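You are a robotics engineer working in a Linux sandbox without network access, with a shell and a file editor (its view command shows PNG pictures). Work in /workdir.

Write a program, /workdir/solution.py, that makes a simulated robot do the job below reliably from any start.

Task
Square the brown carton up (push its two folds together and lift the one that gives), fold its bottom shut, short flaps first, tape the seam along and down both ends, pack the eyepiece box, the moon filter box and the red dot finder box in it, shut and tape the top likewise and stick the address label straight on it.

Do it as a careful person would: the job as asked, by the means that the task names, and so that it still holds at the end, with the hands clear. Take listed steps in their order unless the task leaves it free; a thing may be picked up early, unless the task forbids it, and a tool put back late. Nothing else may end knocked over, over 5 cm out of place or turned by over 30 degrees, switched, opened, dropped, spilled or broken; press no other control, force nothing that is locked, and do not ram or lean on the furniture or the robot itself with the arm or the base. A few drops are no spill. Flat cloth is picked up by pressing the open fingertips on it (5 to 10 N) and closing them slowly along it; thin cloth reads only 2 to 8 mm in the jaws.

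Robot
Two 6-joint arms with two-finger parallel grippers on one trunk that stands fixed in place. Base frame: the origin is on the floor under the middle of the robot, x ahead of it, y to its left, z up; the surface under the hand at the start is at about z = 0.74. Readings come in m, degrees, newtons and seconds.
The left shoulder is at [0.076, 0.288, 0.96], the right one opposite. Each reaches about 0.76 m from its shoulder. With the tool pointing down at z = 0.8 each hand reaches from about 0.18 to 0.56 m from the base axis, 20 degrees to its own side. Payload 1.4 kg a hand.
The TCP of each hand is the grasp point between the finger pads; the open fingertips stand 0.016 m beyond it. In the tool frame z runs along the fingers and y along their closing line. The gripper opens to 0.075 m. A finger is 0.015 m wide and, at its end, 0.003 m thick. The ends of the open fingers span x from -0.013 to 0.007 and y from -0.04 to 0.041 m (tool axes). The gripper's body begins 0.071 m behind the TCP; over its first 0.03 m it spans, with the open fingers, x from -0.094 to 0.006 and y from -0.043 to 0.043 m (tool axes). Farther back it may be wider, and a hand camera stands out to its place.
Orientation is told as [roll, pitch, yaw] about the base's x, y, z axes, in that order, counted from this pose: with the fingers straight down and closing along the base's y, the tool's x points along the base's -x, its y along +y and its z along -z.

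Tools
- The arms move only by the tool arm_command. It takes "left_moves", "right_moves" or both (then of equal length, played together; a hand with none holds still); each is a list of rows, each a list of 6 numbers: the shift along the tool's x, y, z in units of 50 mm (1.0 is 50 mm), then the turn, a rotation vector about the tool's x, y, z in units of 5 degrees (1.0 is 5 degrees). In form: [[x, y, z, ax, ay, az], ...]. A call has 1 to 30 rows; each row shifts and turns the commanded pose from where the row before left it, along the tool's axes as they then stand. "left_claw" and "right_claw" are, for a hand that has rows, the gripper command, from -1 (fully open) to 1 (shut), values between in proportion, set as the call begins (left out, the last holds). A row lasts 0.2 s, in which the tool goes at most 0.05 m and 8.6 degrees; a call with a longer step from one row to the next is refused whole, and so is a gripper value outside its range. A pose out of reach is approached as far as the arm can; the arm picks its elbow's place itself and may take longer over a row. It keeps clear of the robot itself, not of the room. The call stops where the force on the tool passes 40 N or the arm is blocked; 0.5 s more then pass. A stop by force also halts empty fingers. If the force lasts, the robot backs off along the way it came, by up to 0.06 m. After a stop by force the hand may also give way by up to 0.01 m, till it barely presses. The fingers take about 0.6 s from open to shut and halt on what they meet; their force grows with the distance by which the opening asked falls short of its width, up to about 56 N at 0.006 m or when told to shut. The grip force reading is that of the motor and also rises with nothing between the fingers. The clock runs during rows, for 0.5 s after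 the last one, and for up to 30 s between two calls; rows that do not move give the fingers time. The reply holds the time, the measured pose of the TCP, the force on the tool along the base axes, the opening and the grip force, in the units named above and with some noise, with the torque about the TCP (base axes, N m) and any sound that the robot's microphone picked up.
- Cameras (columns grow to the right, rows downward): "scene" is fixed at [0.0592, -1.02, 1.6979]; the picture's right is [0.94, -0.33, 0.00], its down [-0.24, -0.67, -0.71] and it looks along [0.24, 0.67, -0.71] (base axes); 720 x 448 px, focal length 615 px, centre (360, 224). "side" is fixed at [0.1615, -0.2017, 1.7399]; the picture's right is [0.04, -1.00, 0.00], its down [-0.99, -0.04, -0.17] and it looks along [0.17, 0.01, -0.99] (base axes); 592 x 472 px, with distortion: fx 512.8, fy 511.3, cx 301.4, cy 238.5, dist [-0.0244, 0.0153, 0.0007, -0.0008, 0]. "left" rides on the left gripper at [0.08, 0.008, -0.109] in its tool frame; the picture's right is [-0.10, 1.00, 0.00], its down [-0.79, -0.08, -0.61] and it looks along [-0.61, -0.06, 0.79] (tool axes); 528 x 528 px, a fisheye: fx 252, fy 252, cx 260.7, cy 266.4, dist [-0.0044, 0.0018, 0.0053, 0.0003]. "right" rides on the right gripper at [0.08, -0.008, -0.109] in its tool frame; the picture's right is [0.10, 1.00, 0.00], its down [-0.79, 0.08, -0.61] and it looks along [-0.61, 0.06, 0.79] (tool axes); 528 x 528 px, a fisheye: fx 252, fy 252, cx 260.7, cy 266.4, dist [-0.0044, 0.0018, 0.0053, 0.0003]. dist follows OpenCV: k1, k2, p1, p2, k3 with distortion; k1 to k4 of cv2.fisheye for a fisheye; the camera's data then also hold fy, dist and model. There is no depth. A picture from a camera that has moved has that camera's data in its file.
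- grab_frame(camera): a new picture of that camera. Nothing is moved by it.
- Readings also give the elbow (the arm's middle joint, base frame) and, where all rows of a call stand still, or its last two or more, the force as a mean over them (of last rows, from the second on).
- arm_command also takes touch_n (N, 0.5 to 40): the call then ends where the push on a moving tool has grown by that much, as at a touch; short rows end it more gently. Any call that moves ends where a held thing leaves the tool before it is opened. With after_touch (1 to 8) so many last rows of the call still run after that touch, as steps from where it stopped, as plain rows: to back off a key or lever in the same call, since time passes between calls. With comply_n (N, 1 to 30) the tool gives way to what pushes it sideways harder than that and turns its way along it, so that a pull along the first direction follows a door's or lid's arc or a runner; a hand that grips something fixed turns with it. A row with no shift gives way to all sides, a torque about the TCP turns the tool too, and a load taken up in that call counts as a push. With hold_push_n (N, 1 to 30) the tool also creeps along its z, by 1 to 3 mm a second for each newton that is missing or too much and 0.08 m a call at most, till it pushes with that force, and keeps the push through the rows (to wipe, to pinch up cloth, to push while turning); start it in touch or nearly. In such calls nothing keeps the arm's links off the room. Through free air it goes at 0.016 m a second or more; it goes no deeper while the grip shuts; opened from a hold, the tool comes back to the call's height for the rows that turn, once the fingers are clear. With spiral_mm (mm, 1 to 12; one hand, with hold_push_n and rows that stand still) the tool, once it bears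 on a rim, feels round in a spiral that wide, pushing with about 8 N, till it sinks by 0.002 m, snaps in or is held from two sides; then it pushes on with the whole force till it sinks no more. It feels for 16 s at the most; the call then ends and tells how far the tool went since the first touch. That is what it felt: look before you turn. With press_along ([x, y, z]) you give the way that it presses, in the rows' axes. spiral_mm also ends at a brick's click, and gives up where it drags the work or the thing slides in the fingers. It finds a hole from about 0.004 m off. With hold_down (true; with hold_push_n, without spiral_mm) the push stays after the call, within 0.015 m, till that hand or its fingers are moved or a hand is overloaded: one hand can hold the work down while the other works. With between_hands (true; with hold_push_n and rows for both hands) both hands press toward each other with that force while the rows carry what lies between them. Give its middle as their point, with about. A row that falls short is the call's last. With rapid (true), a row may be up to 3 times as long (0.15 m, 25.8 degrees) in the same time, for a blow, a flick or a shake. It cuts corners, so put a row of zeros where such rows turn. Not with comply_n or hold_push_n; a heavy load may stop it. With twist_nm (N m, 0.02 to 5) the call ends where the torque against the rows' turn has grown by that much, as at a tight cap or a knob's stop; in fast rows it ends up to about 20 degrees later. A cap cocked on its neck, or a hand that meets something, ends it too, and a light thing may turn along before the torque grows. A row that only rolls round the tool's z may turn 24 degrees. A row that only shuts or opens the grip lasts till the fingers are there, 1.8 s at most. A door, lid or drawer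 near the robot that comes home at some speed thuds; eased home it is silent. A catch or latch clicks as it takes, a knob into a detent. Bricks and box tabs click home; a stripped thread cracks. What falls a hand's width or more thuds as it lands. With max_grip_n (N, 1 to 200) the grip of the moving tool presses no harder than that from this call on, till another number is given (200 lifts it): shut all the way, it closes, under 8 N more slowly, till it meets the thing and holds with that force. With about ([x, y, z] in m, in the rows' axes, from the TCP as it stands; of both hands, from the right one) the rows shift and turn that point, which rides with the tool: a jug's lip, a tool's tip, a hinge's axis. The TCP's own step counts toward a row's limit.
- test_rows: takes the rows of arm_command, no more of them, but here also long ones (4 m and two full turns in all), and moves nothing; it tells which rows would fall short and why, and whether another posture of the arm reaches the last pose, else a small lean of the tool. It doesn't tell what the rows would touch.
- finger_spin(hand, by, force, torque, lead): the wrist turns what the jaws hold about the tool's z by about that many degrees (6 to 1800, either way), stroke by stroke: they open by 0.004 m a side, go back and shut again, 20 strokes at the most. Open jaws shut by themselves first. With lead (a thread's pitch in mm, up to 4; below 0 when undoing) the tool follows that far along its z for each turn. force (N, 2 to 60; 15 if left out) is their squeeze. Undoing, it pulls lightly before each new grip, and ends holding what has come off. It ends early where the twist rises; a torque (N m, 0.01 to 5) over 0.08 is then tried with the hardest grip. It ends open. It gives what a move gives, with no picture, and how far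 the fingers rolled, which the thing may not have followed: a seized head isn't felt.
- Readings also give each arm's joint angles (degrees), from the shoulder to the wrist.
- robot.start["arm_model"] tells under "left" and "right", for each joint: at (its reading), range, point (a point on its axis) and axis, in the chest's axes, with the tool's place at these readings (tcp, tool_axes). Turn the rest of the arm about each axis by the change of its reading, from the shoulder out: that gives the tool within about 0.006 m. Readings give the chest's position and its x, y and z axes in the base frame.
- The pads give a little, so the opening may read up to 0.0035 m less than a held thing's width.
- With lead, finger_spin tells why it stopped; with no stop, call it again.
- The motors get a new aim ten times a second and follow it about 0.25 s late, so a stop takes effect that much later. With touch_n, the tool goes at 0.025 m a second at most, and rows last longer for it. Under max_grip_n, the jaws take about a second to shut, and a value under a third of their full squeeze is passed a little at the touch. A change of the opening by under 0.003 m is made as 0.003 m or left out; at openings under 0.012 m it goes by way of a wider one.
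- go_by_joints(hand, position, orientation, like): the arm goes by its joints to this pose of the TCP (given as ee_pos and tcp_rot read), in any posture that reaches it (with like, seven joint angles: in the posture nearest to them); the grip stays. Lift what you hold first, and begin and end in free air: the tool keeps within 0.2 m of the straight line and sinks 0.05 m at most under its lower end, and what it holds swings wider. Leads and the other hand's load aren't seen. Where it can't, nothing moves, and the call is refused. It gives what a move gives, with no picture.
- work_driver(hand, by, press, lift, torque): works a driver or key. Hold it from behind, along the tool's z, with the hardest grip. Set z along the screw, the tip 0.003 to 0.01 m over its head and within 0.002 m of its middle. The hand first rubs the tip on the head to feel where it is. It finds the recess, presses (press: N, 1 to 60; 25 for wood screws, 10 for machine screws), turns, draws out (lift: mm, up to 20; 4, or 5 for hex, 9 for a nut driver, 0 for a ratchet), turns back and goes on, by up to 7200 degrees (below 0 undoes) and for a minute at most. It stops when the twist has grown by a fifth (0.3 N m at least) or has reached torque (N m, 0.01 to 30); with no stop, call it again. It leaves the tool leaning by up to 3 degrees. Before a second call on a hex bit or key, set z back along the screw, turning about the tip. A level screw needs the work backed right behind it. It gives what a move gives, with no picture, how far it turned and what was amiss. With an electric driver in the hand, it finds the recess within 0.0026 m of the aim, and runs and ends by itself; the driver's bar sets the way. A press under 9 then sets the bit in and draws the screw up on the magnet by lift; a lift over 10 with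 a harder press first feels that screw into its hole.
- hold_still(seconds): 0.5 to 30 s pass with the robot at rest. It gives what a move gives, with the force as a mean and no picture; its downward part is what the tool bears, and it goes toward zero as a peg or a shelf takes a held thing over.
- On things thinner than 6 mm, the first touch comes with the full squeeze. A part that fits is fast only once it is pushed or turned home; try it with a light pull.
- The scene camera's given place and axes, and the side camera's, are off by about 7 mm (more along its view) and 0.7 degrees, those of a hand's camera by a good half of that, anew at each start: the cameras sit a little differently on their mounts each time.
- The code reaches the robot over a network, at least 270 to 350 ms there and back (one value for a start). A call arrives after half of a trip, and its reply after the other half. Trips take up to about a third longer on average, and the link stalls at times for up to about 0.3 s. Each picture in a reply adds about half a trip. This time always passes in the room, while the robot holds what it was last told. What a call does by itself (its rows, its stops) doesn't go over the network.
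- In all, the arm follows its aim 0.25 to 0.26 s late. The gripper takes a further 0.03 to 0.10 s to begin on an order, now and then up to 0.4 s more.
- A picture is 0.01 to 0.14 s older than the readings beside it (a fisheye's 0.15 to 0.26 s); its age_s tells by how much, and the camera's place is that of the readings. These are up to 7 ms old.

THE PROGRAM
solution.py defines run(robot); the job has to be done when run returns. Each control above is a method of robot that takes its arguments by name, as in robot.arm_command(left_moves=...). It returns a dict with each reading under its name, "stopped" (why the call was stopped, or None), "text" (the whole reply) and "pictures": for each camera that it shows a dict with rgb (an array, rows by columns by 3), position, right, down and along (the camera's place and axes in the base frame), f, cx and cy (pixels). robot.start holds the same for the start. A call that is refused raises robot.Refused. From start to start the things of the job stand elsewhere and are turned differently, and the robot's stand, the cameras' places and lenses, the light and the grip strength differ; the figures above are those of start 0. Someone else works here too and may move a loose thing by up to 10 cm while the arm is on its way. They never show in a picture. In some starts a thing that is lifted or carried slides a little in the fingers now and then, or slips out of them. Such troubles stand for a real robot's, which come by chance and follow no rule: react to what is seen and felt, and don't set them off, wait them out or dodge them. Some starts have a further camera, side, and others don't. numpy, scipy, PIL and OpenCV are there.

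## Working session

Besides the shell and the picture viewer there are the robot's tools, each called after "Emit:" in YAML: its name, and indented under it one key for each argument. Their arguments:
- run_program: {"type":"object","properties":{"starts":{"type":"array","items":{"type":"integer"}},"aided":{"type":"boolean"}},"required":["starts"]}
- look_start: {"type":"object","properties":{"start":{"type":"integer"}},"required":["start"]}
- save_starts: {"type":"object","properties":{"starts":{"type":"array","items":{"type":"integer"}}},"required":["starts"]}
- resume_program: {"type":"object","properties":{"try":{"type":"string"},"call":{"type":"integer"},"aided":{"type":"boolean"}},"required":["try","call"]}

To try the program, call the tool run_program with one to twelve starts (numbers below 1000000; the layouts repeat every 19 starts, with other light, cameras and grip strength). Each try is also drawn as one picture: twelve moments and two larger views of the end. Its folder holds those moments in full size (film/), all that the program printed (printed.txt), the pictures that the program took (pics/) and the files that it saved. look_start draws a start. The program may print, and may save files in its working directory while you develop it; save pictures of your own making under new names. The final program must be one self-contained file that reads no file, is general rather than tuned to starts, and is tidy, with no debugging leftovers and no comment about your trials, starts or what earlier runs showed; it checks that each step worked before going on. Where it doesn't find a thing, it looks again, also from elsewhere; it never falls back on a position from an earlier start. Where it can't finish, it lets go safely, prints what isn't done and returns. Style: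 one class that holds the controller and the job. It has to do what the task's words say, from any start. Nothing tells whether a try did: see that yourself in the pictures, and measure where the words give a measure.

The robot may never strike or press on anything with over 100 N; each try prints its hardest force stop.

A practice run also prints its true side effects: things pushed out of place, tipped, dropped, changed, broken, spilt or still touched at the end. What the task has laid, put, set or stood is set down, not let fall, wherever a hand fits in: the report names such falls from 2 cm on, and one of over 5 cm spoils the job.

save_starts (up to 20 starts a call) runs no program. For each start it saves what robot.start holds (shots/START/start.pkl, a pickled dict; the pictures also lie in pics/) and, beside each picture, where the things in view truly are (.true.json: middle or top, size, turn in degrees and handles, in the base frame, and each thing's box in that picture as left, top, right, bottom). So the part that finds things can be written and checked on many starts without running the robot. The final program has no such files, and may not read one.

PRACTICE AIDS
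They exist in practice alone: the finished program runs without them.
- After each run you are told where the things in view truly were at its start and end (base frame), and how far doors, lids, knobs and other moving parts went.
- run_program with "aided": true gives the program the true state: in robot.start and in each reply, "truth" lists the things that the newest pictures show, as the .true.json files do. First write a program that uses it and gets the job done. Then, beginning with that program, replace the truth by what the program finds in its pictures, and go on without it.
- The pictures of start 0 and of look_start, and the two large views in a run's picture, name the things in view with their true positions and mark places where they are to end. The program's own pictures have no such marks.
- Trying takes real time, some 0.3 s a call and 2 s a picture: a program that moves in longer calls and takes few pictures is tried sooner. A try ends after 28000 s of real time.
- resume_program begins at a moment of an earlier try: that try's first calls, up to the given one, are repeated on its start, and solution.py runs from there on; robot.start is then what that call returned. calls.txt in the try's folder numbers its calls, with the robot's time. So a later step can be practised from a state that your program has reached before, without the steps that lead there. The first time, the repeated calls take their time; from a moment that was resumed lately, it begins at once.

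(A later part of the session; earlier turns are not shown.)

```bash
cd /workdir; cat src/f_control.py
```

```text
# ---------------------------------------------------------------- the controller and the job

FAST, STEADY, GENTLE = 0.24, 0.09, 0.045
FLEX = vec(0.18, 0.07, 0.05, 0.07, 0.25, 0.2)  # By this share of its lag a loaded joint stays behind its reading.
JOINT_FRICTION = np.radians([0.22, 0.55, 0.55, 0.45, 0.4, 0.4])
SURVEY = (((0.33, 0.2, 1.02), (0, -10, 0)), ((0.42, 0.25, 0.96), (0, 0, 0)), ((0.4, 0.15, 1.0), (-40, -20, 0)),
          ((0.38, 0.1, 1.0), (-30, -15, 20)), ((0.4, 0.1, 1.0), (-85, -45, 0)))
SIDES = {LEFT: vec(-0.3, 1, 1.1), RIGHT: vec(0.1, -1, 1.1)}
OTHER_SIDES = {LEFT: vec(-0.6, 0.5, 1.3), RIGHT: vec(-0.7, -0.6, 1.2)}
ABOVE = {LEFT: Z, RIGHT: SIDES[RIGHT]}

Load = namedtuple("Load", "name hand origin opening")


class Unfinished(Exception):
    """A step that could not be done."""


class Job:
    def __init__(self, robot):
        self.robot, self.reading = robot, robot.start
        self.calibration = Calibration()
        self.hands = {name: Hand(name, self.calibration, OPEN) for name in HANDS}
        self.aim = {name: self.read_joints(name) for name in HANDS}
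        self.play = {name: np.zeros(6) for name in HANDS}
        self.things = {name: Thing(parts, (0.15, 0.41, TABLE)) for name, parts in (("table", table_parts), ("wall", wall_parts))}
        self.sounds, self.astray, self.load, self.gun_home, self.packed = "", set(), None, None, []
        self.begun, self.failed = (), ()
        self.scene_eye = vec(*robot.start["pictures"]["scene"]["position"])

    # ------------------------------------------------------------ moving

    def call(self, control, **arguments):
        try:
            reply = getattr(self.robot, control)(**arguments)
        except self.robot.Refused as refusal:
            raise Unfinished(f"the robot refused {control}: {refusal}") from refusal
        self.reading, self.sounds = {**self.reading, **reply}, self.sounds + reply.get("heard", "")
        return reply

    def read_joints(self, name):
        axes = Rotation.from_euler("xyz", self.reading[f"{name}_tcp_rot"], degrees=True).as_matrix() @ TOOL_DOWN
        return inverse(name, vec(*self.reading[f"{name}_ee_pos"]), axes)

    def joints(self, name):
        return self.read_joints(name) + self.calibration.offsets(name)

    def arm(self, name):
        return forward(name, self.joints(name))

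    def spheres(self, name):
        return self.hands[name].spheres(self.joints(name))

    def boxes(self, *but):
        return TRUNK + [box for name, thing in self.things.items() if name not in but for box in thing.boxes]

    def move(self, paths, speed=FAST, rest=0, **options):
        """Leads the tools straight from one set of joint angles to the next. Returns whether nothing stopped them."""
        if not all(np.isfinite(path).all() for path in paths.values()):
            raise Unfinished("a place is out of reach")
        poses, aims = {}, {}
        for name, path in paths.items():
            aims[name] = [self.aim[name]]
            for order in self.hands[name].order(np.array(path)):
                change = order - aims[name][-1] + self.play[name]
                self.play[name] = np.clip(self.play[name] + 2 * change, -JOINT_FRICTION, JOINT_FRICTION)
                aims[name].append(order + self.play[name])
            poses[name] = forward(name, np.array(aims[name]))
        spin = min(42, 15 + 150 * speed)
        times = np.max([np.maximum(norm(np.diff(arm.tcp, axis=0)) / speed, apart(arm.axes[1:], arm.axes[:-1]) / spin)
                        for arm in poses.values()], 0)
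        times = np.r_[0, np.cumsum(times + 1e-6)]
        ticks = np.r_[np.linspace(0, times[-1], int(times[-1] / 0.2) + 2), [times[-1]] * rest]
        rows = {}
        for name, arm in poses.items():
            tcp, axes = interp1d(times, arm.tcp, axis=0)(ticks), Slerp(times, Rotation.from_matrix(arm.axes))(ticks)
            rows[name] = np.hstack([axes[:-1].inv().apply(np.diff(tcp, axis=0)) / 0.05,
                                    (axes[:-1].inv() * axes[1:]).as_rotvec(degrees=True) / 5])
            self.aim[name] = aims[name][-1]
        for first in range(0, len(ticks) - 1, 30):
            moves = {f"{name}_moves": rows[name][first:first + 30].tolist() for name in paths}
            claws = {f"{name}_claw": 1 if self.hands[name].held else 1 - 2 * self.hands[name].width / OPEN for name in paths}
            reply = self.call("arm_command", **moves, **claws, **options)
            ended = reply["stopped"] or "out of reach" in reply["text"]
            if ended:
                self.astray.update(HANDS if reply["stopped"] else paths)
                self.aim.update({name: self.read_joints(name) for name in (HANDS if reply["stopped"] else paths)})
            self.check_hold()
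            if ended:
                return False
        return True

    def check_hold(self):
        """Ends the step if the load has slipped out of the fingers, and notes that it lies somewhere below them."""
        if self.load and self.reading[f"{self.load.hand}_grip_width"] < self.hands[self.load.hand].width - 0.008:
            (name, hand, origin, opening), self.load = self.load, None
            arm = self.arm(hand)
            self.things[name] = origin.changed(slice(2), (arm.tcp + arm.axes @ self.hands[hand].held.centre)[:2])
            self.hands[hand] = self.hands[hand].set(opening)
            raise Unfinished(f"the {name} slipped out of the fingers")

    def routes(self, goals):
        """Moves that bring the hands to their goals through free air: together if they can, else one by one."""
        boxes = self.boxes()
        for care, order in itertools.product(((0.025, 0.2), (0.008, 0.22), (0.008, 0.4)), itertools.permutations(goals)):
            now, paths = {name: self.joints(name) for name in HANDS}, {}
            for name in order:
                other = OTHER[name]
                path = route(self.hands[name], now[name], goals[name], boxes, self.hands[other].spheres(now[other]), *care)
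                if path is None:
                    break
                paths[name], now[name] = resampled(path, 30), goals[name]
            else:
                if len(paths) == 2:
                    gaps = between_spheres(*(self.hands[name].spheres(path) for name, path in paths.items())).min(1)
                    if gaps.min() > min(0.03, gaps[0] - 0.003, gaps[-1] - 0.003):
                        return [paths]
                return [{name: path} for name, path in paths.items()]
        raise Unfinished("no free way was found for the hands")

    def travel(self, goals, rest=0):
        for _ in range(3):
            if all(self.move({name: path[1:] for name, path in paths.items()}, rest=rest) for paths in self.routes(goals)):
                for name in self.astray & set(goals):  # After a stop the commanded pose is known only roughly.
                    self.astray.remove(name)
                    aim = forward(name, self.aim[name])
                    angles = Rotation.from_matrix(aim.axes @ TOOL_DOWN).as_euler("xyz", degrees=True)
                    self.call("go_by_joints", hand=name, position=aim.tcp.tolist(), orientation=angles.tolist())
                return
        raise Unfinished("the hands were stopped on their way")

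    def plan(self, *reaches, but=(), beside=False):
        """Plans the reaches among all things but the named ones and, if asked, beside the other hand as it stands."""
        parked = [self.spheres(OTHER[reaches[0].hand.name])] if beside else []
        for reach in reaches:
            reach.prefer(self.joints(reach.hand.name))
            reach.shun(self.failed)
        return plan(reaches, self.boxes(*but), parked)

    def approach(self, reaches, rest=0):
        """Brings the hands of planned reaches to their first steps."""
        if any(reach.axes is None for reach in reaches):
            raise Unfinished("the hands cannot get at the work")
        self.hands.update({reach.hand.name: reach.hand for reach in reaches})
        self.travel({reach.hand.name: reach.joints(reach.steps[0])[0] for reach in reaches}, rest)

    def begin(self, *reaches):
        """Begins a piece of work, and keeps its reaches in mind in case it fails."""
        self.approach(reaches)
        self.begun = reaches

    def where(self, reach, step, flex=0):
        """Where the point is that the hand is to bring to the step."""
        name = reach.hand.name
        arm = forward(name, self.joints(name) - flex * (self.aim[name] - self.read_joints(name)))
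        return arm.tcp + reach.working_point(step, arm.axes)

    def follow(self, steps, speed=GENTLE, gain=0.0, rest=0, **options):
        """Takes each reach through its steps; with a gain, makes up for that share of the miss from then on."""
        done = self.move({reach.hand.name: [reach.joints(step)[1] for step in path] for reach, path in steps.items()},
                         speed, rest, **options)
        for reach, path in steps.items():
            reach.bias = np.clip(reach.bias + np.dot(gain, path[-1].point - self.where(reach, path[-1])), -0.03, 0.03)
        return done

    def settle(self, steps, speed=GENTLE, within=0.0025):
        """Brings each reach exactly to its step in free air."""
        for _ in range(3):
            self.follow({reach: [step] for reach, step in steps.items()}, speed, gain=0.8)
            if all(norm(step.point - self.where(reach, step)) < within for reach, step in steps.items()):
                return

    def feel(self, steps, speed=0.035):
        """Presses on each step's place and, along the force, takes where the hand comes to rest for that place."""
        self.follow({reach: [step] for reach, step in steps.items()}, speed)
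        for reach, step in steps.items():
            way = unit(step.force)
            reach.bias = reach.bias + way * dot(self.where(reach, step) - step.point - reach.bias, way)

    def withdraw(self, shifts, speed=0.12):
        """Shifts hands from where they are, with no push left in them."""
        goals = {name: inverse(name, self.arm(name).tcp + shift, self.arm(name).axes) for name, shift in shifts.items()}
        for _ in range(2):
            if self.move({name: [goal] for name, goal in goals.items() if np.isfinite(goal).all()}, speed):
                return

    def carry_on(self, reaches, first, last=None, speed=GENTLE, **options):
        return self.follow({reach: reach.steps[first:last] for reach in reaches}, speed, **options)

    # ------------------------------------------------------------ looking

    def view(self, camera):
        picture = self.call("grab_frame", camera=camera)["pictures"][camera]
        view = View(camera, picture, self.read_joints(camera) if camera in HANDS else None)
        view.readings = {name: (self.hands[name], self.read_joints(name)) for name in HANDS}
        return view

    def sight(self, views):
        sight = Sight(views, self.calibration)
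        for view in sight.views:
            spheres = [hand.spheres(joints + self.calibration.offsets(name)) for name, (hand, joints) in view.readings.items()]
            view.mask(*(np.concatenate(column) for column in zip(*spheres)))
        return sight

    def face(self, target, sides, away):
        """Turns the hands' cameras to the target, as nearly as can be from the given sides."""
        at, reaches = vec(0.04, 0, away), []
        for name, side in sides.items():
            toward = ANY @ unit(vec(0.08, 0, -0.109) - at)
            reaches.append(Reach(self.hands[name], [Step(target)], ANY, 12 * (1 - toward @ unit(side)), at, 0.03))
            reaches[-1].prefer(self.joints(name))
        line = Rotation.align_vectors([self.scene_eye - target], [X])[0].as_matrix()
        parked = [self.spheres(name) for name in HANDS if name not in sides]
        for clear in ([Box(target + 0.3 * line[:, 0], vec(0.3, 0.04, 0.04), line)], []):
            if plan(reaches, self.boxes() + clear, parked) < FEASIBLE:
                self.approach(reaches, rest=1)
                return

    def look(self, target, sides=SIDES, away=0.21):
        self.face(target, sides, away)
        return self.glance(sides)

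    def glance(self, names=HANDS):
        return self.sight([self.view(camera) for camera in (*names, "scene")])

    def find_things(self, sight):
        """Each thing as the pictures show it, with the share of its outline that was found."""
        found = {name: self.find_box(sight, name) for name in GOODS}
        red = sight.spot("red", 0.03, (0.15, -0.7, 0.79), (0.7, -0.25, 0.79))
        for name, guess, spans in (
                ("board", Thing(solid, found["moon filter box"][0].centre * (X + Y) + (TABLE + BOARD[2] / 2) * Z,
                                found["eyepiece box"][0].yaw, shape=BOARD), (0.016, 0.016, 10)),
                ("gun", Thing(gun_parts, (red[0] + 0.03, red[1], TABLE + 0.029), colour="red"), (0.11, 0.06, 30)),
                ("feeder", Thing(feeder_parts, (0.55, 0.18, TABLE + 0.075), -90, colour="white"), (0.15, 0.18, 45)),
                ("sign", Thing(sign_parts, (0.65, -0.15, TABLE), colour="white"), (0.15, 0.2, 0)),
                ("carton", Thing(carton_parts, (0.42, -0.2, GROUND + 0.0026), -80, 0, 90, [2] + [0] * 8), (0.15, 0.15, 30))):
            found[name] = sight.locate([guess], spans, others=[box for thing, _ in found.values() for box in thing.boxes])
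        return found

    @staticmethod
    def find_box(sight, name):
        size, colour = GOODS[name]
        z = TABLE + BOARD[2] + size[2] / 2
        place = sight.spot(colour, 0.02, (0.15, -0.15, z), (0.65, 0.5, z))
        return sight.locate([Thing(solid, place, shape=size, colour=colour)], (0.016, 0.016, 90), count=2)

    def find_table(self, sight):
        """Finds the table's front edge and its end at the wall, which lie at about the same distances from the card."""
        table = Thing(table_parts, self.things["sign"].centre + vec(-0.385, 0.64, 0))
        for index in (0, 1):
            table = sight.scan(table, index, table.state[index] + np.arange(-0.06, 0.06, 0.004), self.boxes("table", "wall"))
        self.things.update(table=table, wall=Thing(wall_parts, table.centre))

    def survey(self):
        """Looks at the table from several places, finds all things and calibrates the arms by what they saw."""
        for shift in (ZERO, vec(-0.04, 0.03, 0.04)):
            views = []
            for position, (yaw, pitch, roll) in SURVEY:
                self.travel({name: inverse(name, (position + shift) * vec(1, side, 1) + 0.07 * (side - 1) * Y,
                                           turn(Z, side * yaw) @ turn(Y, pitch) @ turn(X, side * roll) @ TOOL_DOWN)
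                             for name, side in SIDE.items()}, rest=1)
                views += [self.view(name) for name in HANDS]
            for name in HANDS:
                self.calibration.learn_mounting([view for view in views if view.name == name])
            sight = self.sight(views + [self.view("scene")])
            sight.tie()
            found = self.find_things(sight)
            things, scores = sight.fit([thing for thing, _ in found.values()], [ON_TABLE] * len(found),
                                       reaches=(8, 6, 4, 3, 2, 2), keep=True)
            if min(scores) > 0.4:
                sight.teach(self.calibration)
                self.things.update(zip(found, things))
                self.find_table(sight)
                return
        raise Unfinished("not all things were found on the table")

    def find_carton(self, sight, guesses, spans, scans):
        others, lies, opened = self.boxes("carton", "table"), guesses[0].state[5] > 0, len(guesses) > 1 or guesses[0].state[CORNER] > 15
        spread = np.r_[ON_TABLE + (0, 0, 0.005 * (lies and opened), 0), 0, 0, 5 * opened, [0 if lies else 3] * 8]
        carton, score = sight.locate(guesses, spans, spread, others, 5 if len(guesses) > 1 else 2)
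        if scans:
            for index, values in scans:
                carton = sight.scan(carton, index, values, others)
            (carton,), (score,) = sight.fit([carton], [spread], others)
        if lies:
            corner = np.clip(carton.state[CORNER], 2, 135)
            carton = carton.changed([2, CORNER], (GROUND + WIDTH / 2 * sin(corner), corner))
        return carton, score

    def track(self, *guesses, scans=(), instead=None, sides=SIDES, away=0.21):
        """Finds the carton near one of the guesses, or else as it is instead; scans holds (index, values) for unsure angles."""
        self.carton = guesses[0]
        for sides, least in ((sides, 0.46), (OTHER_SIDES, 0.38)):
            sight, fits = self.look(self.carton.centre + 0.03 * Z, sides, away), []
            for spans in ((0.035, 0.035, 10), (0.14, 0.14, 35)):
                fits += [self.find_carton(sight, guesses, spans, scans)] + [self.find_carton(sight, [each], spans, ()) for each in [instead] if each]
                carton, score = max(fits, key=lambda pair: pair[1])
                if score > 0.5:
                    break
            if score > least:
                self.carton = carton
                return sight
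        raise Unfinished("the carton was lost from sight")

    def find(self, name, hand):
        """Finds a loose thing anew: near where it was, or else anywhere around."""
        thing, others = self.things[name], self.boxes(name, "table")
        for sides, least in (({hand: SIDES[hand]}, 0.42), (OTHER_SIDES, 0.33), (ABOVE, 0.3)):
            sight, spread = self.look(thing.centre, sides, 0.17), ON_TABLE + (0, 0, 0.004 * (name in GOODS and len(sides) > 1), 0)
            fits = [sight.locate([thing], (0.028, 0.028, 25), spread, others)]
            if fits[0][1] < 0.6:
                fits.append(sight.locate([thing], (0.13, 0.13, 90), spread, others, 5))
            found, score = max(fits, key=lambda pair: pair[1])
            if score > least:
                if len(sides) > 1 or norm(found.centre - thing.centre) < 0.03:
                    self.things[name] = found
                    return
                thing = found
        raise Unfinished(f"the {name} was lost from sight")

    def aim_at(self, name, reach):
        """Looks at a thing from the first step of the reach, and fits the reach to where its hand sees the thing."""
        self.settle({reach: reach.steps[0]})
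        thing, sight, others = self.things[name], self.glance([reach.hand.name]), self.boxes(name, "table")
        found, score = sight.locate([thing], (0.014, 0.014, 6), others=others, count=2)
        if score < 0.45:
            found, score = max((found, score), sight.locate([thing], (0.11, 0.11, 20), others=others), key=lambda pair: pair[1])
        if score < 0.3 or norm(found.centre - thing.centre) > 0.025 or abs(found.yaw - thing.yaw) > 12:
            raise Unfinished(f"the {name} is no longer where it was")
        reach.move_with(thing, found)
        return found

    @property
    def carton(self):
        return self.things["carton"]

    @carton.setter
    def carton(self, carton):
        self.things["carton"] = carton
```

```bash
cd /workdir; cat src/e_strokes.py; cat tools/s.sh tools/t.sh
```

```text
# ---------------------------------------------------------------- what the hands do to the carton

CORNER, FLAPS = 6, 7
FAR, LEFT_END, NEAR, RIGHT_END = range(4)
ENDS = LEFT_END, RIGHT_END
GROUND, OVERLAP = TABLE + PLY, 0.032
STANDING, RESTING = TABLE + HINGE[0] + FLAP, TABLE + LID


def lying(carton, corner):
    """The carton on its long wall, with that wall where it is and the next one at this angle."""
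    def rise(angle):
        return WIDTH / 2 * (heading(carton.yaw) * cos(angle) + Z * sin(angle))

    return carton.changed([0, 1, 2, CORNER], [*(carton.centre + rise(corner) - rise(carton.state[CORNER])), corner])


def folds(carton):
    """The middles of the fold that stays on the table and of the opposite one, which rises."""
    diagonal = carton.axes @ (LENGTH / 2 * X + WIDTH / 2 * heading(carton.state[CORNER]))
    return carton.centre - diagonal, carton.centre + diagonal


def flaps_at(carton, flaps, angle):
    return carton.changed([FLAPS + flap for flap in flaps], angle)


def leaning(about, angles, axes):
    """Each of the orientations, turned by each of the angles."""
    return (turn(about, np.array(angles, float))[:, None] @ axes).reshape(-1, 3, 3)


BOTH_WAYS = leaning(Z, (0, 180), TOOL_DOWN)


def dragging(hands, carton, target):
    """Two fingertips press on the flat carton and draw it to the target."""
    reaches = []
    for name, along in ((LEFT, -0.1), (RIGHT, 0.11)):
        start, end = (each.centre + along * heading(each.yaw) + 0.005 * Z for each in (carton, target))
        steps = [Step(start + 0.03 * Z, -Z), Step(start, -Z), Step(start, -Z, -6 * Z),
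                 Step(end, -Z, -6 * Z + 2 * unit(end - start)), Step(end, -Z), Step(end + 0.03 * Z, -Z)]
        reaches.append(Reach(hands[name].set(0), steps, ANY, ((1 + ANY[:, 2, 2]) / 0.15) ** 2))
    return reaches


def squaring(hands, carton, slant=-7):
    """One fingertip on the table pushes the low fold; the other, at a slant, pushes the opposite fold towards it and lifts it."""
    along, across, start = heading(carton.yaw), heading(carton.yaw + 90), carton.state[CORNER]
    steps, slanted = {}, turn(across, (slant - 6) * (start < 15))
    for name, fold, way in zip(HANDS, folds(carton) - vec(PLY, 0.008)[:, None] * Z, (along, -along)):
        steps[name] = [Step(fold - 0.013 * way + 0.025 * Z, -Z), Step(fold - 0.013 * way, -Z, -2.5 * Z)]
    steps[LEFT] += [steps[LEFT][1], steps[LEFT][1]._replace(force=3 * along - 2.5 * Z)]
    steps[RIGHT] += [Step(fold + shift * along + 0.001 * Z, -Z) for shift in (0.013, -0.013 - OVERLAP)]
    for corner, push, shift, lean in ((2, 12, 0, 0), (5, 14, 0, 0), (6.5, 22, 0, 0), (7, 27, 0, 0), (12, 25, 0, 0), (22, 18, 0, 0),
                                      (32, 13, 0, 0), (45, 10, 0, 0), (60, 6, 0, 0), (72, 4, 0, 0), (83, 3, 0, 2),
                                      (83, 3, 0.001, 4), (86, 3, 0.07, 15), (100, 3, 0.1, 24), (114, 3, 0.1, 26)):
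        low, high = folds(lying(carton, max(corner, start))) + shift * along
        push = min(push, 500 / start) * unit(high - low)
        steps[LEFT].append(Step(low + 0.014 * Z, along, push * (X + Y), turn(across, -lean)) if shift else
                           Step(low, along, push - 2 * Z, turn(across, -lean)))
        steps[RIGHT].append(Step(high - 0.008 * Z, -along, 0.4 * Z - push))
    steps[RIGHT][:9] = [step._replace(twist=slanted) for step in steps[RIGHT][:9]]
    pitches, reaches = np.arange(-16, 17, 4), []
    for name, lean in ((LEFT, -30), (RIGHT, 6)):
        offered = leaning(along, pitches, turn(across, lean) @ turn(Z, carton.yaw + 90) @ BOTH_WAYS)
        reaches.append(Reach(hands[name].set(0), steps[name], offered, np.repeat(pitches / 8, 2) ** 2, berth=0.008))
    return reaches


def overbending(hands, carton):
    """The fingers' slanted back takes the upper fold far past square; the other hand keeps the carton from sliding."""
    along, across, low, start = heading(carton.yaw), heading(carton.yaw + 90), folds(carton)[0], carton.state[CORNER]
    stop, presser = [], []
    for corner, gap, force, lean, back, lift in (
            (start, 0.025, 0, 20, 0.02, 0.025), (start, 0.003, 0, 20, 0.01, 0), (start, 0, 1.5, 20, 0, 0),
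            (max(start + 9, 80), 0, 3, 10, 0, 0), (95, 0, 4, 0, 0, 0), (110, 0, 5, -18, 0, 0), (110, 0, 5, -24, 0.02, 0.012),
            (112, 0, 5, -26, 0.14, 0.12), (125, 0, 6, -26, 0.15, 0.13), (138, 0, 6, -26, 0.15, 0.13),
            (115, 0, 1, -24, 0.15, 0.13), (90, 0.005, 0, -20, 0.15, 0.13), (80, 0.03, 0, -20, 0.15, 0.13)):
        bent, twist = lying(carton, corner), turn(across, lean)
        way = twist @ unit(-0.9 * along - Z)
        stop.append(Step(low - back * along + lift * Z, along, (force / 2 * along - 2 * Z) * (back == 0), work=bent.boxes))
        presser.append(Step(folds(bent)[1] - (PLY + gap) * way, None, force * way, twist))
    square_on, angles = turn(Z, carton.yaw) @ BOTH_WAYS[1], range(-24, 25, 6)
    offered = leaning(along, angles, leaning(Z, angles, square_on))
    return [Reach(hands[LEFT].set(0), stop, ANY, berth=0.004),
            Reach(hands[RIGHT].set(0), presser, offered, (apart(offered, square_on) / 12) ** 2, vec(-0.035, 0, -0.004))]


def between(start, end, share):
    return start.changed(slice(6), start.state[:6] + share * (end.state[:6] - start.state[:6]))


def raising(start, end, bend):
    """The poses in which the carton is taken from lying to standing, at first with its upper flap bent out a little."""
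    poses = []
    for share in np.linspace(0, 1, 7)[1:]:
        carton = between(start, end, share)
        roll = carton.state[5]
        poses.append(carton.changed(2, TABLE + (end.centre[2] - TABLE) * cos(roll) + (start.centre[2] - TABLE) * sin(roll) + 0.008))
    return [flaps_at(start, [NEAR], -bend), *poses, end]


def laying(start, end):
    """The poses in which the carton, tilted onto one of its open flaps, is drawn along and then rolled over that flap."""
    def on_foot(share, roll, lift=0.0):
        pose = between(start, end, share).changed(5, roll)
        return pose.changed(slice(3), (1 - share) * feet[0] + share * feet[1] - pose.axes @ foot + lift * Z)

    foot = vec(0, -WIDTH / 2 - PLY, STANDING - TABLE)
    feet = [(carton.centre + carton.axes @ foot) * (X + Y) + TABLE * Z for carton in (start, end)]
    return [on_foot(*pose) for pose in ((0, 180), (0.15, 170), (0.55, 164), (1, 160), (1, 150, -0.002), (1, 138, -0.003),
                                        (1, 126, -0.003), (1, 113), (1, 100), (1, 90))]


def pinching(hand, cartons, flap, aside):
    """A hand takes a long flap by its free edge, holds it while the carton passes through these poses, and leaves."""
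    def step(carton, out):
        centre, _, axes = carton.boxes[4 + flap]
        return Step(centre + axes @ vec(aside, 0, out), twist=axes * vec(1, -1, 1), work=carton.boxes)

    steps = [step(cartons[0], 0.065), *(step(carton, 0.018) for carton in cartons), step(cartons[-1], 0.065)]
    reach = Reach(hand.set(0.045), steps, leaning(Y, range(-77, 78, 7), BOTH_WAYS))
    wrist = np.degrees(reach.joints(steps[1], reach.offered)[0][:, 4])
    reach.dislike += np.nan_to_num(np.maximum(abs(wrist - 90) - 45, 0) / 10) ** 2
    return reach


def waiting(hand, work=()):
    """A hand that keeps out of the way on its own side."""
    return Reach(hand, [Step(vec(0.33, 0.33 * SIDE[hand.name] - 0.07, 1.03), work=work)], ANY, 1 + ANY[:, 2, 2], berth=0.03)


def squeezing(hands, cartons, pivot, follow):
    """Two fingertips take the carton by its short walls, between which it is free to swing, and carry it along."""
    reaches = []
    for name in HANDS:
        side, steps, dislike = np.sign(cartons[0].axes[1, 0]) * SIDE[name], [], 0
        for carton, gap, push in [(cartons[0], 0.025, 0), (cartons[0], 0, 0), *((each, 0, 6.5) for each in cartons), (cartons[-1], 0.025, 0)]:
            centre, _, axes = carton.boxes[LEFT_END if side > 0 else RIGHT_END]
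            inward, twist = axes[:, 1], turn(Z, follow * wrapped(carton.yaw - cartons[0].yaw))
            face = centre + axes @ vec(side * pivot[1], -PLY / 2, pivot[2])
            steps.append(Step(face - gap * inward, inward, push * (0.1 * Z - side * carton.axes[:, 0]), twist,
                              [Box(face + 0.1 * inward, vec(0.17 if pivot.any() else 0.09, 0.1, 0.17), axes)]))
            slant = np.abs(inward @ twist @ ANY)  # Only a corner of the fingertip lets the carton swing.
            dislike = np.maximum(dislike, (np.maximum(vec(0.25, 0.4, 0.6) - slant, 0) ** 2).sum(1) / (0.08 if pivot.any() else 0.2) ** 2)
        reaches.append(Reach(hands[name].set(0), steps, ANY, dislike))
    return reaches


class Fold(Reach):
    """A fingertip that folds an upper flap from where it stands to a goal. Open jaws push with a pad, which does not slip."""

    def __init__(self, hand, carton, flap, goal, radius, aside=0.0):
        self.carton, self.flap, self.goal, self.radius, self.aside = carton, flap, goal, radius, aside
        self.start, self.out, self.effort = carton.state[FLAPS + flap], -carton.boxes[flap].axes[:, 1], 0.0
        steps = [self.step(self.start, 0.014, 0.028), self.step(self.start, 0.012)]
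        steps += [self.step(angle) for angle in np.linspace(self.start + 15, goal, 5)]
        dislike = 0
        if hand.width:
            askew, lean = np.abs(np.cross(self.out, Z) @ ANY)[:, 1], -(self.out @ ANY)[:, 2]
            dislike = (askew / 0.25) ** 2 + ((lean - 0.35) / 0.12) ** 2 + (np.maximum(ANY_LEAN - 50, 0) / 8) ** 2
        super().__init__(hand, steps, ANY, dislike, berth=0.008)

    def step(self, angle, gap=0.0, beyond=0.0):
        boxes = flaps_at(self.carton, [self.flap], angle).boxes
        centre, _, axes = boxes[4 + self.flap]
        point = centre + axes @ vec(self.aside, PLY / 2 + gap, self.radius + beyond - FLAP / 2)
        force = np.interp(angle, (0, 15, 45, 80), (0.5, 6.5, 6, 3.5)) if self.start < 20 else 2.5
        force = -(force + self.effort) * (gap == 0) * (axes[:, 1] + np.interp(angle, (15, 50), (0.3, 0)) * Z)
        return Step(point, -axes[:, 1], force, turn(axes[:, 0], np.interp(angle, (100, 150), (0, -16))), boxes)

    def working_point(self, step, axes):
        outward = axes[..., 1] * np.sign(axes[..., 1] @ self.out)[..., None]
        return fingertip(axes, step.way) + outward * (self.hand.width / 2 + 0.002 * (self.hand.width > 0))

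    def angle(self, point):
        """The flap's angle when the fingertip is at the point."""
        centre, _, axes = flaps_at(self.carton, [self.flap], 0).boxes[4 + self.flap]
        _, out, up = (point - centre) @ axes + vec(0, PLY / 2, FLAP / 2)
        return np.degrees(np.arctan2(-out, up) + PLY / self.radius)


class Brace(Reach):
    """A fingertip across the carton from a fold, which takes that fold's push."""

    def __init__(self, hand, fold):
        opposite, self.fold = (fold.flap + 2) % 4, fold
        centre, _, axes = fold.carton.boxes[opposite]
        self.point = centre + axes @ vec(fold.aside, -PLY / 2, 0.07 if fold.carton.state[FLAPS + opposite] < 10 else 0.038)
        super().__init__(hand, [self.step(0, 0.016, 0.028), self.step(0, 0.012), self.step(20)], ANY,
                         (np.maximum(ANY_LEAN - 62, 0) / 8) ** 2, berth=0.008)

    def step(self, angle, gap=0.0, beyond=0.0):
        way, pushing = self.fold.out, self.fold.step(angle, gap)
        return Step(self.point - gap * way + beyond * Z, way, -way * dot(pushing.force, way), work=pushing.work)


def folding(hands, carton, pusher, flap):
    """One hand folds a flap and the other braces the carton, so that their pushes cancel but for a twist towards square."""
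    aside = np.clip(0.0008 * (90 - carton.state[CORNER]), -0.007, 0.007) * (flap in ENDS)
    fold = Fold(hands[pusher].set(0.03), carton, flap, 98 if flap in ENDS else 90, 0.06, aside)
    return [fold, Brace(hands[OTHER[pusher]].set(0), fold)]


def overfolding(hands, carton):
    """The two hands take both short flaps so far in that they spring back to level."""
    return [Fold(hands[name].set(0), carton, flap, 152, 0.053) for name, flap in zip(HANDS, ENDS)]


# ---------------------------------------------------------------- what the hands do with the tape gun and the goods

GUN_WEIGHT, HANDLE, GUN_OPENING, ROLLER_RADIUS = 4.5, 0.022, 0.056, 0.012
HOVER, PINCH = 0.012, vec(0, 0.016 - LABEL[1] / 2, 0)
TAPING_GRIP = vec(-0.05, -0.018, -0.005), turn(Y, -10) @ BOTH_WAYS[1]
TURNING_GRIP = vec(-0.085, -0.018, -0.005), BOTH_WAYS[0]
# Along, across, above the table, and how far a box may dip. The short flaps swing in past the stack and over the flat box.
STOWAGE = {"eyepiece box": (0.005, 0.023, 0.012, [0]), "moon filter box": (-0.051, 0.041, 0.023, [0, 6, 12, 18]),
           "red dot finder box": (0, 0.015, 0.051, [0])}
STOWING_GRIPS = (0, 0.024), (8, 0.022), (13, 0.017), (17, 0.013)
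END, TOP = LENGTH / 2 + PLY + ROLLER_RADIUS, LID + ROLLER_RADIUS


def in_tool(thing, tcp, axes):
    return thing.posed((thing.centre - tcp) @ axes, axes.T @ thing.axes)


def taking(hand, things, grip):
    """Down to the grip (a place and an orientation in the thing's frame) on the thing in each of these poses."""
    steps = [Step(thing.centre + thing.axes @ grip[0] + up * Z, twist=thing.axes, work=thing.boxes) for thing in things for up in (0.06, 0)]
    return Reach(hand, steps, grip[1][None], berth=0.008)


def placing(hand, things):
    """The held thing through these poses."""
    return Reach(hand, [Step(thing.centre, twist=thing.axes) for thing in things], hand.held.axes.T[None], at=hand.held.centre, berth=0.008)


def raised(thing, height):
    return thing.changed(2, thing.centre[2] + height)


def roller_step(carton, along, up, tilt, push=0.0, press=0.0):
    """The gun's roller along the seam from the middle and above the top; the gun leans forward by the tilt."""
    seam, level = heading(carton.yaw), turn(Z, carton.yaw)
    return Step(carton.centre + along * seam + (TOP + up) * Z, None, push * seam - press * Z,
                level @ turn(Y, tilt) @ np.column_stack([-Z, -X, Y]))


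def taping(hands, carton):
    """The gun's way up the first end and on, with the other hand on both flaps; then the rest, with it beside the seam."""
    def rolling(*steps):
        return Reach(gun, [roller_step(carton, *step) for step in steps], held.axes.T[None], at=held.centre + held.axes @ ROLLER)

    def holding(along, across, force, way=-Z):
        point = carton.centre + level @ vec(along, across, LID)
        return [Step(point + 0.075 * Z, way), Step(point + 0.007 * Z, way, -0.5 * force * Z), Step(point, way, -force * Z, work=shut)]

    level, shut = turn(Z, carton.yaw), flaps_at(carton, range(4), 90).boxes
    held = hands[RIGHT].held or in_tool(Thing(gun_parts, ZERO), *TAPING_GRIP)
    gun = hands[RIGHT].set(HANDLE, held, GUN_WEIGHT)
    gun.tool = np.vstack([gun.tool, [*(held.centre + held.axes @ BUTT), 0.036]])  # The robot keeps wide of its other arm.
    ready = holding(0.065, -0.1, 0)[0]
    return ([rolling((-END - 0.025, 0.015, -10), (-END - 0.025, -0.07, -10), (-END, -0.07, -10, 7), (-END, -0.047, -10, 7, -2),
                     (-END, -0.024, -10, 7, -2), (-END, -0.018, -10, 1.5), (0.02 - END, 0.001, -10, 0.3),
                     (0.024 - END, 0, -10, 0.5, 6), (-0.05, 0, -4, 0.7, 7)),
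             Reach(hands[LEFT].set(0.072), holding(0.055, 0, 14, None), leaning(level[:, 1], range(-60, 61, 6), level @ BOTH_WAYS),
                   at=vec(-0.003, 0, TIP + 0.003))],
            [rolling((-0.05, 0, -4, 1, 7), (0, 0, 15, 1, 7), (0.04, 0, 30, 1, 7), (0.075, 0, 42, 1, 7),
                     (END - ROLLER_RADIUS - 0.005, 0, 42, 0, 6), (END, -0.026, 49), (END, -0.026, 49, -6.5, 1), (END, -0.076, 49, -6.5, 2),
                     (END, -0.07, 32, -4), (END, -0.065, 22, -4), (END + 0.025, -0.055, 36)),
             Reach(hands[LEFT].set(0), [ready] * 3 + holding(0.065, -0.05, 16), ANY)])


def box_grip(box, lean, inset):
    """A grip on the upper sides of a box, this far from the end that is on the side of the hand's camera."""
    size = box.state[6:]
    return vec(0, size[1] / 2 - min(inset, size[1] / 4), size[2] / 2 + 0.004 + 0.0002 * max(lean, 0)), turn(X, lean) @ np.column_stack([Y, X, -Z])


def stowing(hand, carton, along, across, bottom, dips):
    """Ways to lower the held box across the carton, with the camera outside on the far side, each after what it costs."""
    size, end, side = hand.held.state[6:], np.sign(hand.held.axes[0, 1]), np.sign(carton.axes[:, 1] @ (carton.centre - vec(0.06, 0.3, 0)))
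    for tilt, dip in itertools.product((0, -4, 4, -9, 9, -15, 15, -21, 21), dips):
        z = TABLE + bottom + size[2] / 2 * cos(tilt) + size[0] / 2 * abs(sin(tilt))
        poses = [hand.held.changed(slice(6), (*(carton.centre + carton.axes @ vec(along, side * across * share, 0))[:2], height,
                                              carton.yaw + 90 - 90 * side * end, tilt + more * np.sign(tilt), end * dip))
                 for share, height, more in ((0.3, 0.975, 15), (1, 0.87, 6), (1, z + HOVER, 0))]
        yield (tilt / 10) ** 2 + (dip / 18) ** 2, placing(hand, poses)


def label_grip(azimuth, flip):
    """An orientation, in the label's axes, of jaws that close on its faces."""
    return turn(Z, azimuth) @ turn(Y, flip) @ np.column_stack([-X, Z, Y])


def by_free_end(hand, label, grip, places, pitches, work=()):
    """Fingers at places (back, up) from the label's free end, which they bend up by one of the pitches."""
    steps = [Step(label.centre + label.axes @ (PINCH - back * grip[:, 2] + up * Z), twist=label.axes, work=work) for back, up in places]
    return Reach(hand, steps, leaning(X, -pitches, grip), ((pitches - pitches[0]) / 25) ** 2, TIP * Z, 0.008)


def peeling(hand, feeder, grip):
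    return by_free_end(hand.set(0.036), feeder, grip, ((0.04, 0), (0, 0), (0.002, 0.022), (0.025, 0.1)), np.arange(10, 46, 5), feeder.boxes[1:])


def labelling(hand, label, grip):
    """Fingers that lay the label down, its far end first, and draw back from it."""
    return by_free_end(hand.set(0), label, grip, ((-0.005, 0.11), (-0.005, 0.05), (-0.002, 0.028), (0, 0.016), (0.035, 0.018), (0.06, 0.06)),
                       np.arange(20, 46, 5))


def pressing(hand, label, places, force):
    """Open fingertips that press on the label at each of the places along it."""
    steps = []
    for along in places:
        point = label.centre + along * label.axes[:, 1]
        steps += [Step(point + 0.018 * Z), Step(point, force=-force * Z), Step(point + 0.018 * Z)]
    offered = leaning(label.axes[:, 0], range(-48, 49, 6), turn(Z, label.yaw + 90) @ BOTH_WAYS)
    return Reach(hand.set(0.04), steps, offered, ((1 + offered[:, 2, 2]) / 0.2) ** 2, vec(-0.003, 0, TIP))
#!/bin/sh
# s.sh RUN_start [FROM TO] : only the summary lines of a trace
awk -v a=${2:-0} -v b=${3:-9999} '{ if (match($0,/^\[[0-9]+\]/)) n=substr($0,2,RLENGTH-2)+0; else if (n>=a && n<=b) print }' /workdir/runs/$1/trace.txt | grep -v "heard: rip" | sed -E "s/'//g; s/: /:/g; s/ guess.*//; s/\{.*(lB|fB|bB|rB|lT|fT|bT|rT).*\}/&/; s/cpu.*//; s/  +/ /g" | cut -c1-${4:-130}
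#!/bin/sh
# t.sh RUN_start FROM TO : trace lines between two call numbers
awk -v a=$2 -v b=$3 '{ if (match($0,/^\[[0-9]+\]/)) n=substr($0,2,RLENGTH-2)+0; if (n>=a && n<=b) print }' /workdir/runs/$1/trace.txt | sed 's/ w0//g; s/-0\b/0/g' | cut -c1-${4:-190}
```

```bash
cd /workdir; cat src/d_planning.py src/b_things.py; sed -n 268,275p src/g_job.py
```

```text
# ---------------------------------------------------------------- planning

ZERO = np.zeros(3)
JOINT_TRAVEL = vec(0.45, 0.4, 0.3, 0.33, 0.33, 0.3)
FEASIBLE = 30

# The point to be at. With a way, the fingertips lead along it; work holds the boxes of the thing being worked on.
Step = namedtuple("Step", "point way force twist work", defaults=(None, ZERO, np.eye(3), ()))


def orientations(step, spins):
    """Orientations of the tool, evenly spread between straight down and level."""
    return np.concatenate([turn(heading(azimuth), lean) @ turn(Z, np.arange(0, 360, 360 / spins)) @ TOOL_DOWN
                           for lean in np.arange(0, 89, step)
                           for azimuth in np.linspace(0, 360, max(1, int(360 * sin(lean) / step)), endpoint=False)])


ANY = orientations(9, 24)
ANY_LEAN = np.degrees(np.arccos(np.minimum(-ANY[:, 2, 2], 1)))


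def apart(axes, other):
    """The angle between orientations."""
    return np.degrees(np.arccos(np.clip(((axes * other).sum((-1, -2)) - 1) / 2, -1, 1)))


def clearance(spheres, boxes):
    """The gap from each of an arm's spheres to the boxes. The last eight, above the elbow, can only meet the other arm."""
    centres, radii = spheres
    gaps = distance(centres, boxes) - radii
    gaps[..., -8:] = 1
    return gaps


def between_spheres(own, other):
    """For each of the own spheres the gap to the nearest of the others."""
    (a, own_radii), (b, other_radii) = own, other
    a, b = np.float32(a), np.float32(b)
    squares = (a * a).sum(-1)[..., None] + (b * b).sum(-1)[..., None, :] - 2 * a @ np.swapaxes(b, -1, -2)
    return (np.sqrt(np.abs(squares)) - np.float32(other_radii)).min(-1) - own_radii


class Hand:
    """A hand with its opening and what it holds: a thing, given in the tool's frame, of some weight."""

    def __init__(self, name, calibration, width=0.0, held=None, weight=0.0):
        self.name, self.calibration, self.width, self.held, self.weight = name, calibration, width, held, weight
        self.tool = hand_spheres(name, width)
        if held:
            points = Outline(held, 0.03).of(held)[:, 0]
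            self.tool = np.vstack([self.tool, np.c_[points, np.full(len(points), 0.002)]])

    def set(self, width, held=None, weight=0.0):
        return Hand(self.name, self.calibration, width, held, weight)

    def spheres(self, joints):
        return arm_spheres(self.name, joints, self.tool)

    def order(self, joints):
        """The readings to ask for, so that the joints truly stand so under the load."""
        if self.held:
            arm = forward(self.name, joints)
            joints = joints + levers(arm, arm.tcp + arm.axes @ self.held.centre) @ Z * self.weight / JOINT_STIFFNESS
        return joints - self.calibration.offsets(self.name)


class Reach:
    """A hand that is to pass through steps, in one of the orientations offered, with a point of its tool."""

    def __init__(self, hand, steps, offered, dislike=0, at=ZERO, berth=0.012):
        self.hand, self.steps, self.offered, self.at, self.berth = hand, steps, offered, at, berth
        self.dislike = dislike + np.zeros(len(offered))
        self.axes, self.bias, self.cost = offered[0] if len(offered) == 1 else None, ZERO, np.inf

    def prefer(self, joints):
        """Prefers the orientations in which the first step is a short way from these joint angles."""
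        way = norm((self.joints(self.steps[0], self.offered)[0] - joints) * JOINT_TRAVEL)
        self.dislike = self.dislike + np.nan_to_num(way / 0.6) ** 2

    def shun(self, failed):
        """Dislikes the orientations near those of reaches in which this hand has failed."""
        for reach in failed:
            self.dislike = self.dislike + 6 * np.exp(-(apart(self.offered, reach.axes) / 25) ** 2) * (reach.hand.name == self.hand.name)

    def move_with(self, thing, moved):
        """Shifts and turns the steps along with a thing."""
        twist = moved.axes @ thing.axes.T
        self.steps = [step._replace(point=moved.centre + twist @ (step.point - thing.centre), twist=twist @ step.twist)
                      for step in self.steps]

    def working_point(self, step, axes):
        return axes @ self.at if step.way is None else fingertip(axes, step.way, self.hand.width)

    def joints(self, step, axes=None):
        """The joint angles at the step, and those from which the soft joints give way to them under its force."""
        axes, point = step.twist @ (self.axes if axes is None else axes), step.point + self.bias
        joints = inverse(self.hand.name, point - self.working_point(step, axes), axes)
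        return joints, joints + levers(forward(self.hand.name, joints), point) @ step.force / JOINT_STIFFNESS

    def strain(self):
        """What each orientation costs by dislike, by nearness to the joints' limits and by giving way."""
        cost, fit = np.full(len(self.offered), np.inf), np.flatnonzero(self.dislike < FEASIBLE)
        room, lag = np.full(len(fit), 90.0), np.zeros(len(fit))
        for step in self.steps:
            joints, pushing = self.joints(step, self.offered[fit])
            order = self.hand.order(pushing)
            room = np.minimum(room, np.minimum(leeway(self.hand.order(joints)), leeway(order) + 3))
            lag = np.maximum(lag, norm(forward(self.hand.name, order).tcp - forward(self.hand.name, joints).tcp))
            fit, room, lag = fit[room > 4], room[room > 4], lag[room > 4]
        cost[fit] = self.dislike[fit] + (np.maximum(18 - room, 0) / 6) ** 2 + (np.maximum(lag - 0.085, 0) / 0.022) ** 2
        return cost

    def crowding(self, axes, boxes, others):
        """By how much the hand comes too near to the boxes, the work and the other arm, for each orientation."""
        worst = np.zeros(len(axes))
        for i in range(max(len(places) for places in [self.steps] + others)):
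            step = self.steps[min(i, len(self.steps) - 1)]
            spheres = self.hand.spheres(self.joints(step, axes)[0])
            berth = np.clip(0.13 * norm(spheres[0] - step.point) - 0.003, -0.003, self.berth)
            berth[..., -17:] = np.minimum(berth[..., -17:], 0.012)
            lack = berth - clearance(spheres, boxes + list(step.work))
            for places in others:
                lack = np.maximum(lack, self.berth - between_spheres(spheres, places[min(i, len(places) - 1)]))
            worst = np.maximum(worst, lack.max(-1))
        return worst

    def choose(self, strain, boxes, others):
        order, best = np.argsort(strain), (FEASIBLE, None)
        for chunk in np.split(order, [8, 32, *range(96, len(order), 128)]):
            chunk = chunk[strain[chunk] < best[0] - 0.05]
            if len(chunk):
                cost = strain[chunk] + (self.crowding(self.offered[chunk], boxes, others) / 0.003) ** 2
                best = min(best, (cost.min(), self.offered[chunk[cost.argmin()]]), key=lambda pair: pair[0])
        return best


def plan(reaches, boxes, parked=()):
    """Gives each reach its orientation and returns the cost, which is infinite if they cannot be done."""
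    strains, least = {reach: reach.strain() for reach in reaches}, np.inf
    for order in itertools.permutations(reaches):
        others, choices = [[spheres] for spheres in parked], {}
        for reach in order:
            cost, axes = reach.choose(strains[reach], boxes, others)
            if axes is None:
                break
            choices[reach] = cost, axes
            others.append([reach.hand.spheres(reach.joints(step, axes)[0]) for step in reach.steps])
        if not choices:
            break
        if len(choices) == len(reaches) and sum(cost for cost, _ in choices.values()) < least:
            least = sum(cost for cost, _ in choices.values())
            for reach in reaches:
                reach.cost, reach.axes = choices[reach]
    return least


def resampled(path, count):
    lengths = np.r_[0, np.cumsum(norm(np.diff(path, axis=0) * JOINT_TRAVEL) + 1e-9)]
    return np.transpose([np.interp(np.linspace(0, lengths[-1], count), lengths, joint) for joint in np.transpose(path)])


def route(hand, start, goal, boxes, other, berth, detour):
    """Joint angles that lead the hand through free air from start to goal, or None."""
    def gaps(joints):
        spheres = hand.spheres(joints)
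        return spheres[0], np.minimum(clearance(spheres, boxes), between_spheres(spheres, other))

    def free(joints):
        centres, gap = gaps(joints)
        needed = np.min([0.1 * norm(centres - place) + room - 0.004 for place, room in ends], 0)
        return (gap > np.minimum(needed, berth)).all(-1)

    ends, nodes, chance = [gaps(start), gaps(goal)], [], np.random.default_rng(0)
    for arm in (forward(hand.name, start), forward(hand.name, goal)):
        for back, up in ((0.04, 0), (0.09, 0), (0, 0.05), (0, 0.11), (0, 0.18), (0.05, 0.05), (0.07, 0.12)):
            nodes.append(inverse(hand.name, arm.tcp - back * arm.axes[:, 2] + up * Z, arm.axes))
    high = [nodes[3], nodes[10], start, goal, inverse(hand.name, vec(0.3, 0.3 * SIDE[hand.name], 1.05), TOOL_DOWN)]
    high = np.array([node for node in high if np.isfinite(node).all()])
    scatter = chance.dirichlet(np.full(len(high), 0.5), 240) @ high + chance.normal(0, detour, (240, 6))
    nodes = np.vstack([nodes, scatter])
    nodes = nodes[leeway(hand.order(nodes)) > 3]
    nodes = np.vstack([start, goal, nodes[free(nodes)][:int(300 * detour)]])
    lengths, checked = norm((nodes[:, None] - nodes) * JOINT_TRAVEL) + 0.03, set()
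    while len(checked) < 2000 * detour:
        before, path = dijkstra(lengths, indices=1, return_predecessors=True)[1], [0]
        if before[0] < 0:
            break
        while path[-1] != 1:
            path.append(before[path[-1]])
        for edge in zip(path, path[1:]):
            if edge not in checked:
                checked.add(edge)
                if not free(np.linspace(*nodes[list(edge)], int(lengths[edge] / 0.018) + 2)).all():
                    lengths[edge] = lengths[edge[::-1]] = np.inf
                    break
        else:
            return nodes[path]
    return None

# ---------------------------------------------------------------- the things

LENGTH, WIDTH, HEIGHT, FLAP, PLY = 0.21, 0.15, 0.101, 0.075, 0.0035
HINGE, LID = (0.051, 0.047), 0.0527
GOODS = {"eyepiece box": ((0.044, 0.075, 0.044), "blue"),
         "moon filter box": ((0.045, 0.05, 0.025), "green"),
         "red dot finder box": ((0.04, 0.1, 0.04), "orange")}
BOARD = (0.19, 0.12, 0.009)
LABEL = (0.076, 0.114, 0.0006)
BUTT, REEL, ROLLER = vec(-0.14, -0.017, 0), vec(0.036, 0.01, 0), vec(0.1415, -0.05, 0)


def carton_parts(corner, *flaps):
    """Four walls, four upper flaps and four lower flaps, each four in the order -y, +x, +y, -x."""
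    half_side = WIDTH / 2 * heading(corner)
    corners = [x * LENGTH / 2 * X + y * half_side for x, y in ((-1, -1), (1, -1), (1, 1), (-1, 1))]
    parts = [None] * 12
    for i in range(4):
        start, end = corners[i], corners[(i + 1) % 4]
        middle, along, span = (start + end) / 2, unit(end - start), norm(end - start)
        out = vec(along[1], -along[0], 0)
        parts[i] = block(middle + out * PLY / 2, (span, PLY, HEIGHT), np.column_stack([along, -out, Z]))
        for index, up in ((i, Z), (4 + i, -Z)):
            way, face = up * cos(flaps[index]) - out * sin(flaps[index]), out * cos(flaps[index]) + up * sin(flaps[index])
            parts[4 + index] = block(middle + HINGE[i % 2] * up + FLAP / 2 * way + PLY / 2 * cos(flaps[index]) * out,
                                     (span - 0.008, PLY, FLAP), np.column_stack([along, face, way]))
    return parts


def drum(centre, radius, height, count):
    width = 2 * radius * np.tan(np.pi / 2 / count)
    return [block(centre, (2 * radius, width, height), turn(Z, 180 * i / count)) for i in range(count)]


def solid(*size):
    return [block((0, 0, 0), size)]


def gun_parts():
    return [block((-0.088, -0.017, 0), (0.128, 0.02, 0.03)), *drum(REEL, 0.052, 0.047, 6),
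            *drum(REEL, 0.035, 0.053, 5), block(ROLLER, (0.022, 0.022, 0.052))]


def feeder_parts():
    return [block((0, 0, 0), LABEL), block((0, 0.029, -0.039), (0.117, 0.107, 0.072))]


def sign_parts():
    return [block((0.074, 0, 0.128), (0.002, 0.418, 0.296), turn(Y, 30))]


def table_parts():
    """The top, from its front corner at the room's wall."""
    return [block((0.4, -0.8, -0.02), (0.8, 1.6, 0.04))]


def wall_parts():
    return [block((0.4, 0.115, 0.5), (1.6, 0.2, 1.4))]


class Thing:
    """Boxes with a state: x, y, z, yaw, pitch, roll and the numbers that its shape depends on."""

    def __init__(self, parts, position, yaw=0, pitch=0, roll=0, shape=(), colour=None):
        self.parts, self.colour = parts, colour
        self.state = vec(*position, yaw, pitch, roll, *shape)

    @property
    def centre(self):
        return self.state[:3].copy()

    @property
    def yaw(self):
        return self.state[3]

    @property
    def axes(self):
        return Rotation.from_euler("ZYX", self.state[3:6], degrees=True).as_matrix()

    @property
    def boxes(self):
        return placed(self.parts(*self.state[6:]), self.centre, self.axes)

    @property
    def face(self):
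        """Points on the upper face of its first box, which is the one that has its colour."""
        centre, half, axes = self.boxes[0]
        return centre + (vec(*itertools.product(*[np.linspace(-0.85, 0.85, 6)] * 2, [1])) * half) @ axes.T

    def changed(self, index, values):
        other = copy.copy(self)
        other.state = self.state.copy()
        other.state[index] = values
        return other

    def posed(self, centre, axes):
        return self.changed(slice(6), np.r_[centre, Rotation.from_matrix(axes).as_euler("ZYX", degrees=True)])


class Outline:
    """Points along the edges of a thing, which follow it when its state changes."""

    def __init__(self, thing, step):
        boxes, rows = thing.boxes, []
        for (index, box), axis in itertools.product(enumerate(boxes), range(3)):
            count = int(2 * box.half[axis] / step + 0.3)
            along, first, second = np.roll(np.eye(3), -axis, 0)
            for a, b, i in itertools.product((-first, first), (-second, second), range(count)):
                rows.append((index, a + b + along * ((2 * i + 1) / count - 1), along, a, b))
        self.owner = np.array([row[0] for row in rows])
        self.local = np.array([row[1:] for row in rows])
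        points = self.of(thing)[:, 0]
        free = np.all([(self.owner == i) | (distance(points, [box]) > 0.0001) for i, box in enumerate(boxes)], 0)
        self.owner, self.local = self.owner[free], self.local[free]

    def of(self, thing):
        """For each point: its place, the way of its edge and the normals of the two faces that meet there."""
        centres, halves, axes = (np.array(column)[self.owner] for column in zip(*thing.boxes))
        edges = self.local.copy()
        edges[:, 0] *= halves
        edges = edges @ np.swapaxes(axes, 1, 2)
        edges[:, 0] += centres
        return edges

            self.bend([overfolding(self.hands, self.carton)], 9)
            if min(self.carton.state[FLAPS + flap] for flap in ENDS) > 86:
                return
        self.check_flaps(ENDS, 80)

    def fold_long_flaps(self):
        self.fold((FAR, NEAR), 39, 2)
```

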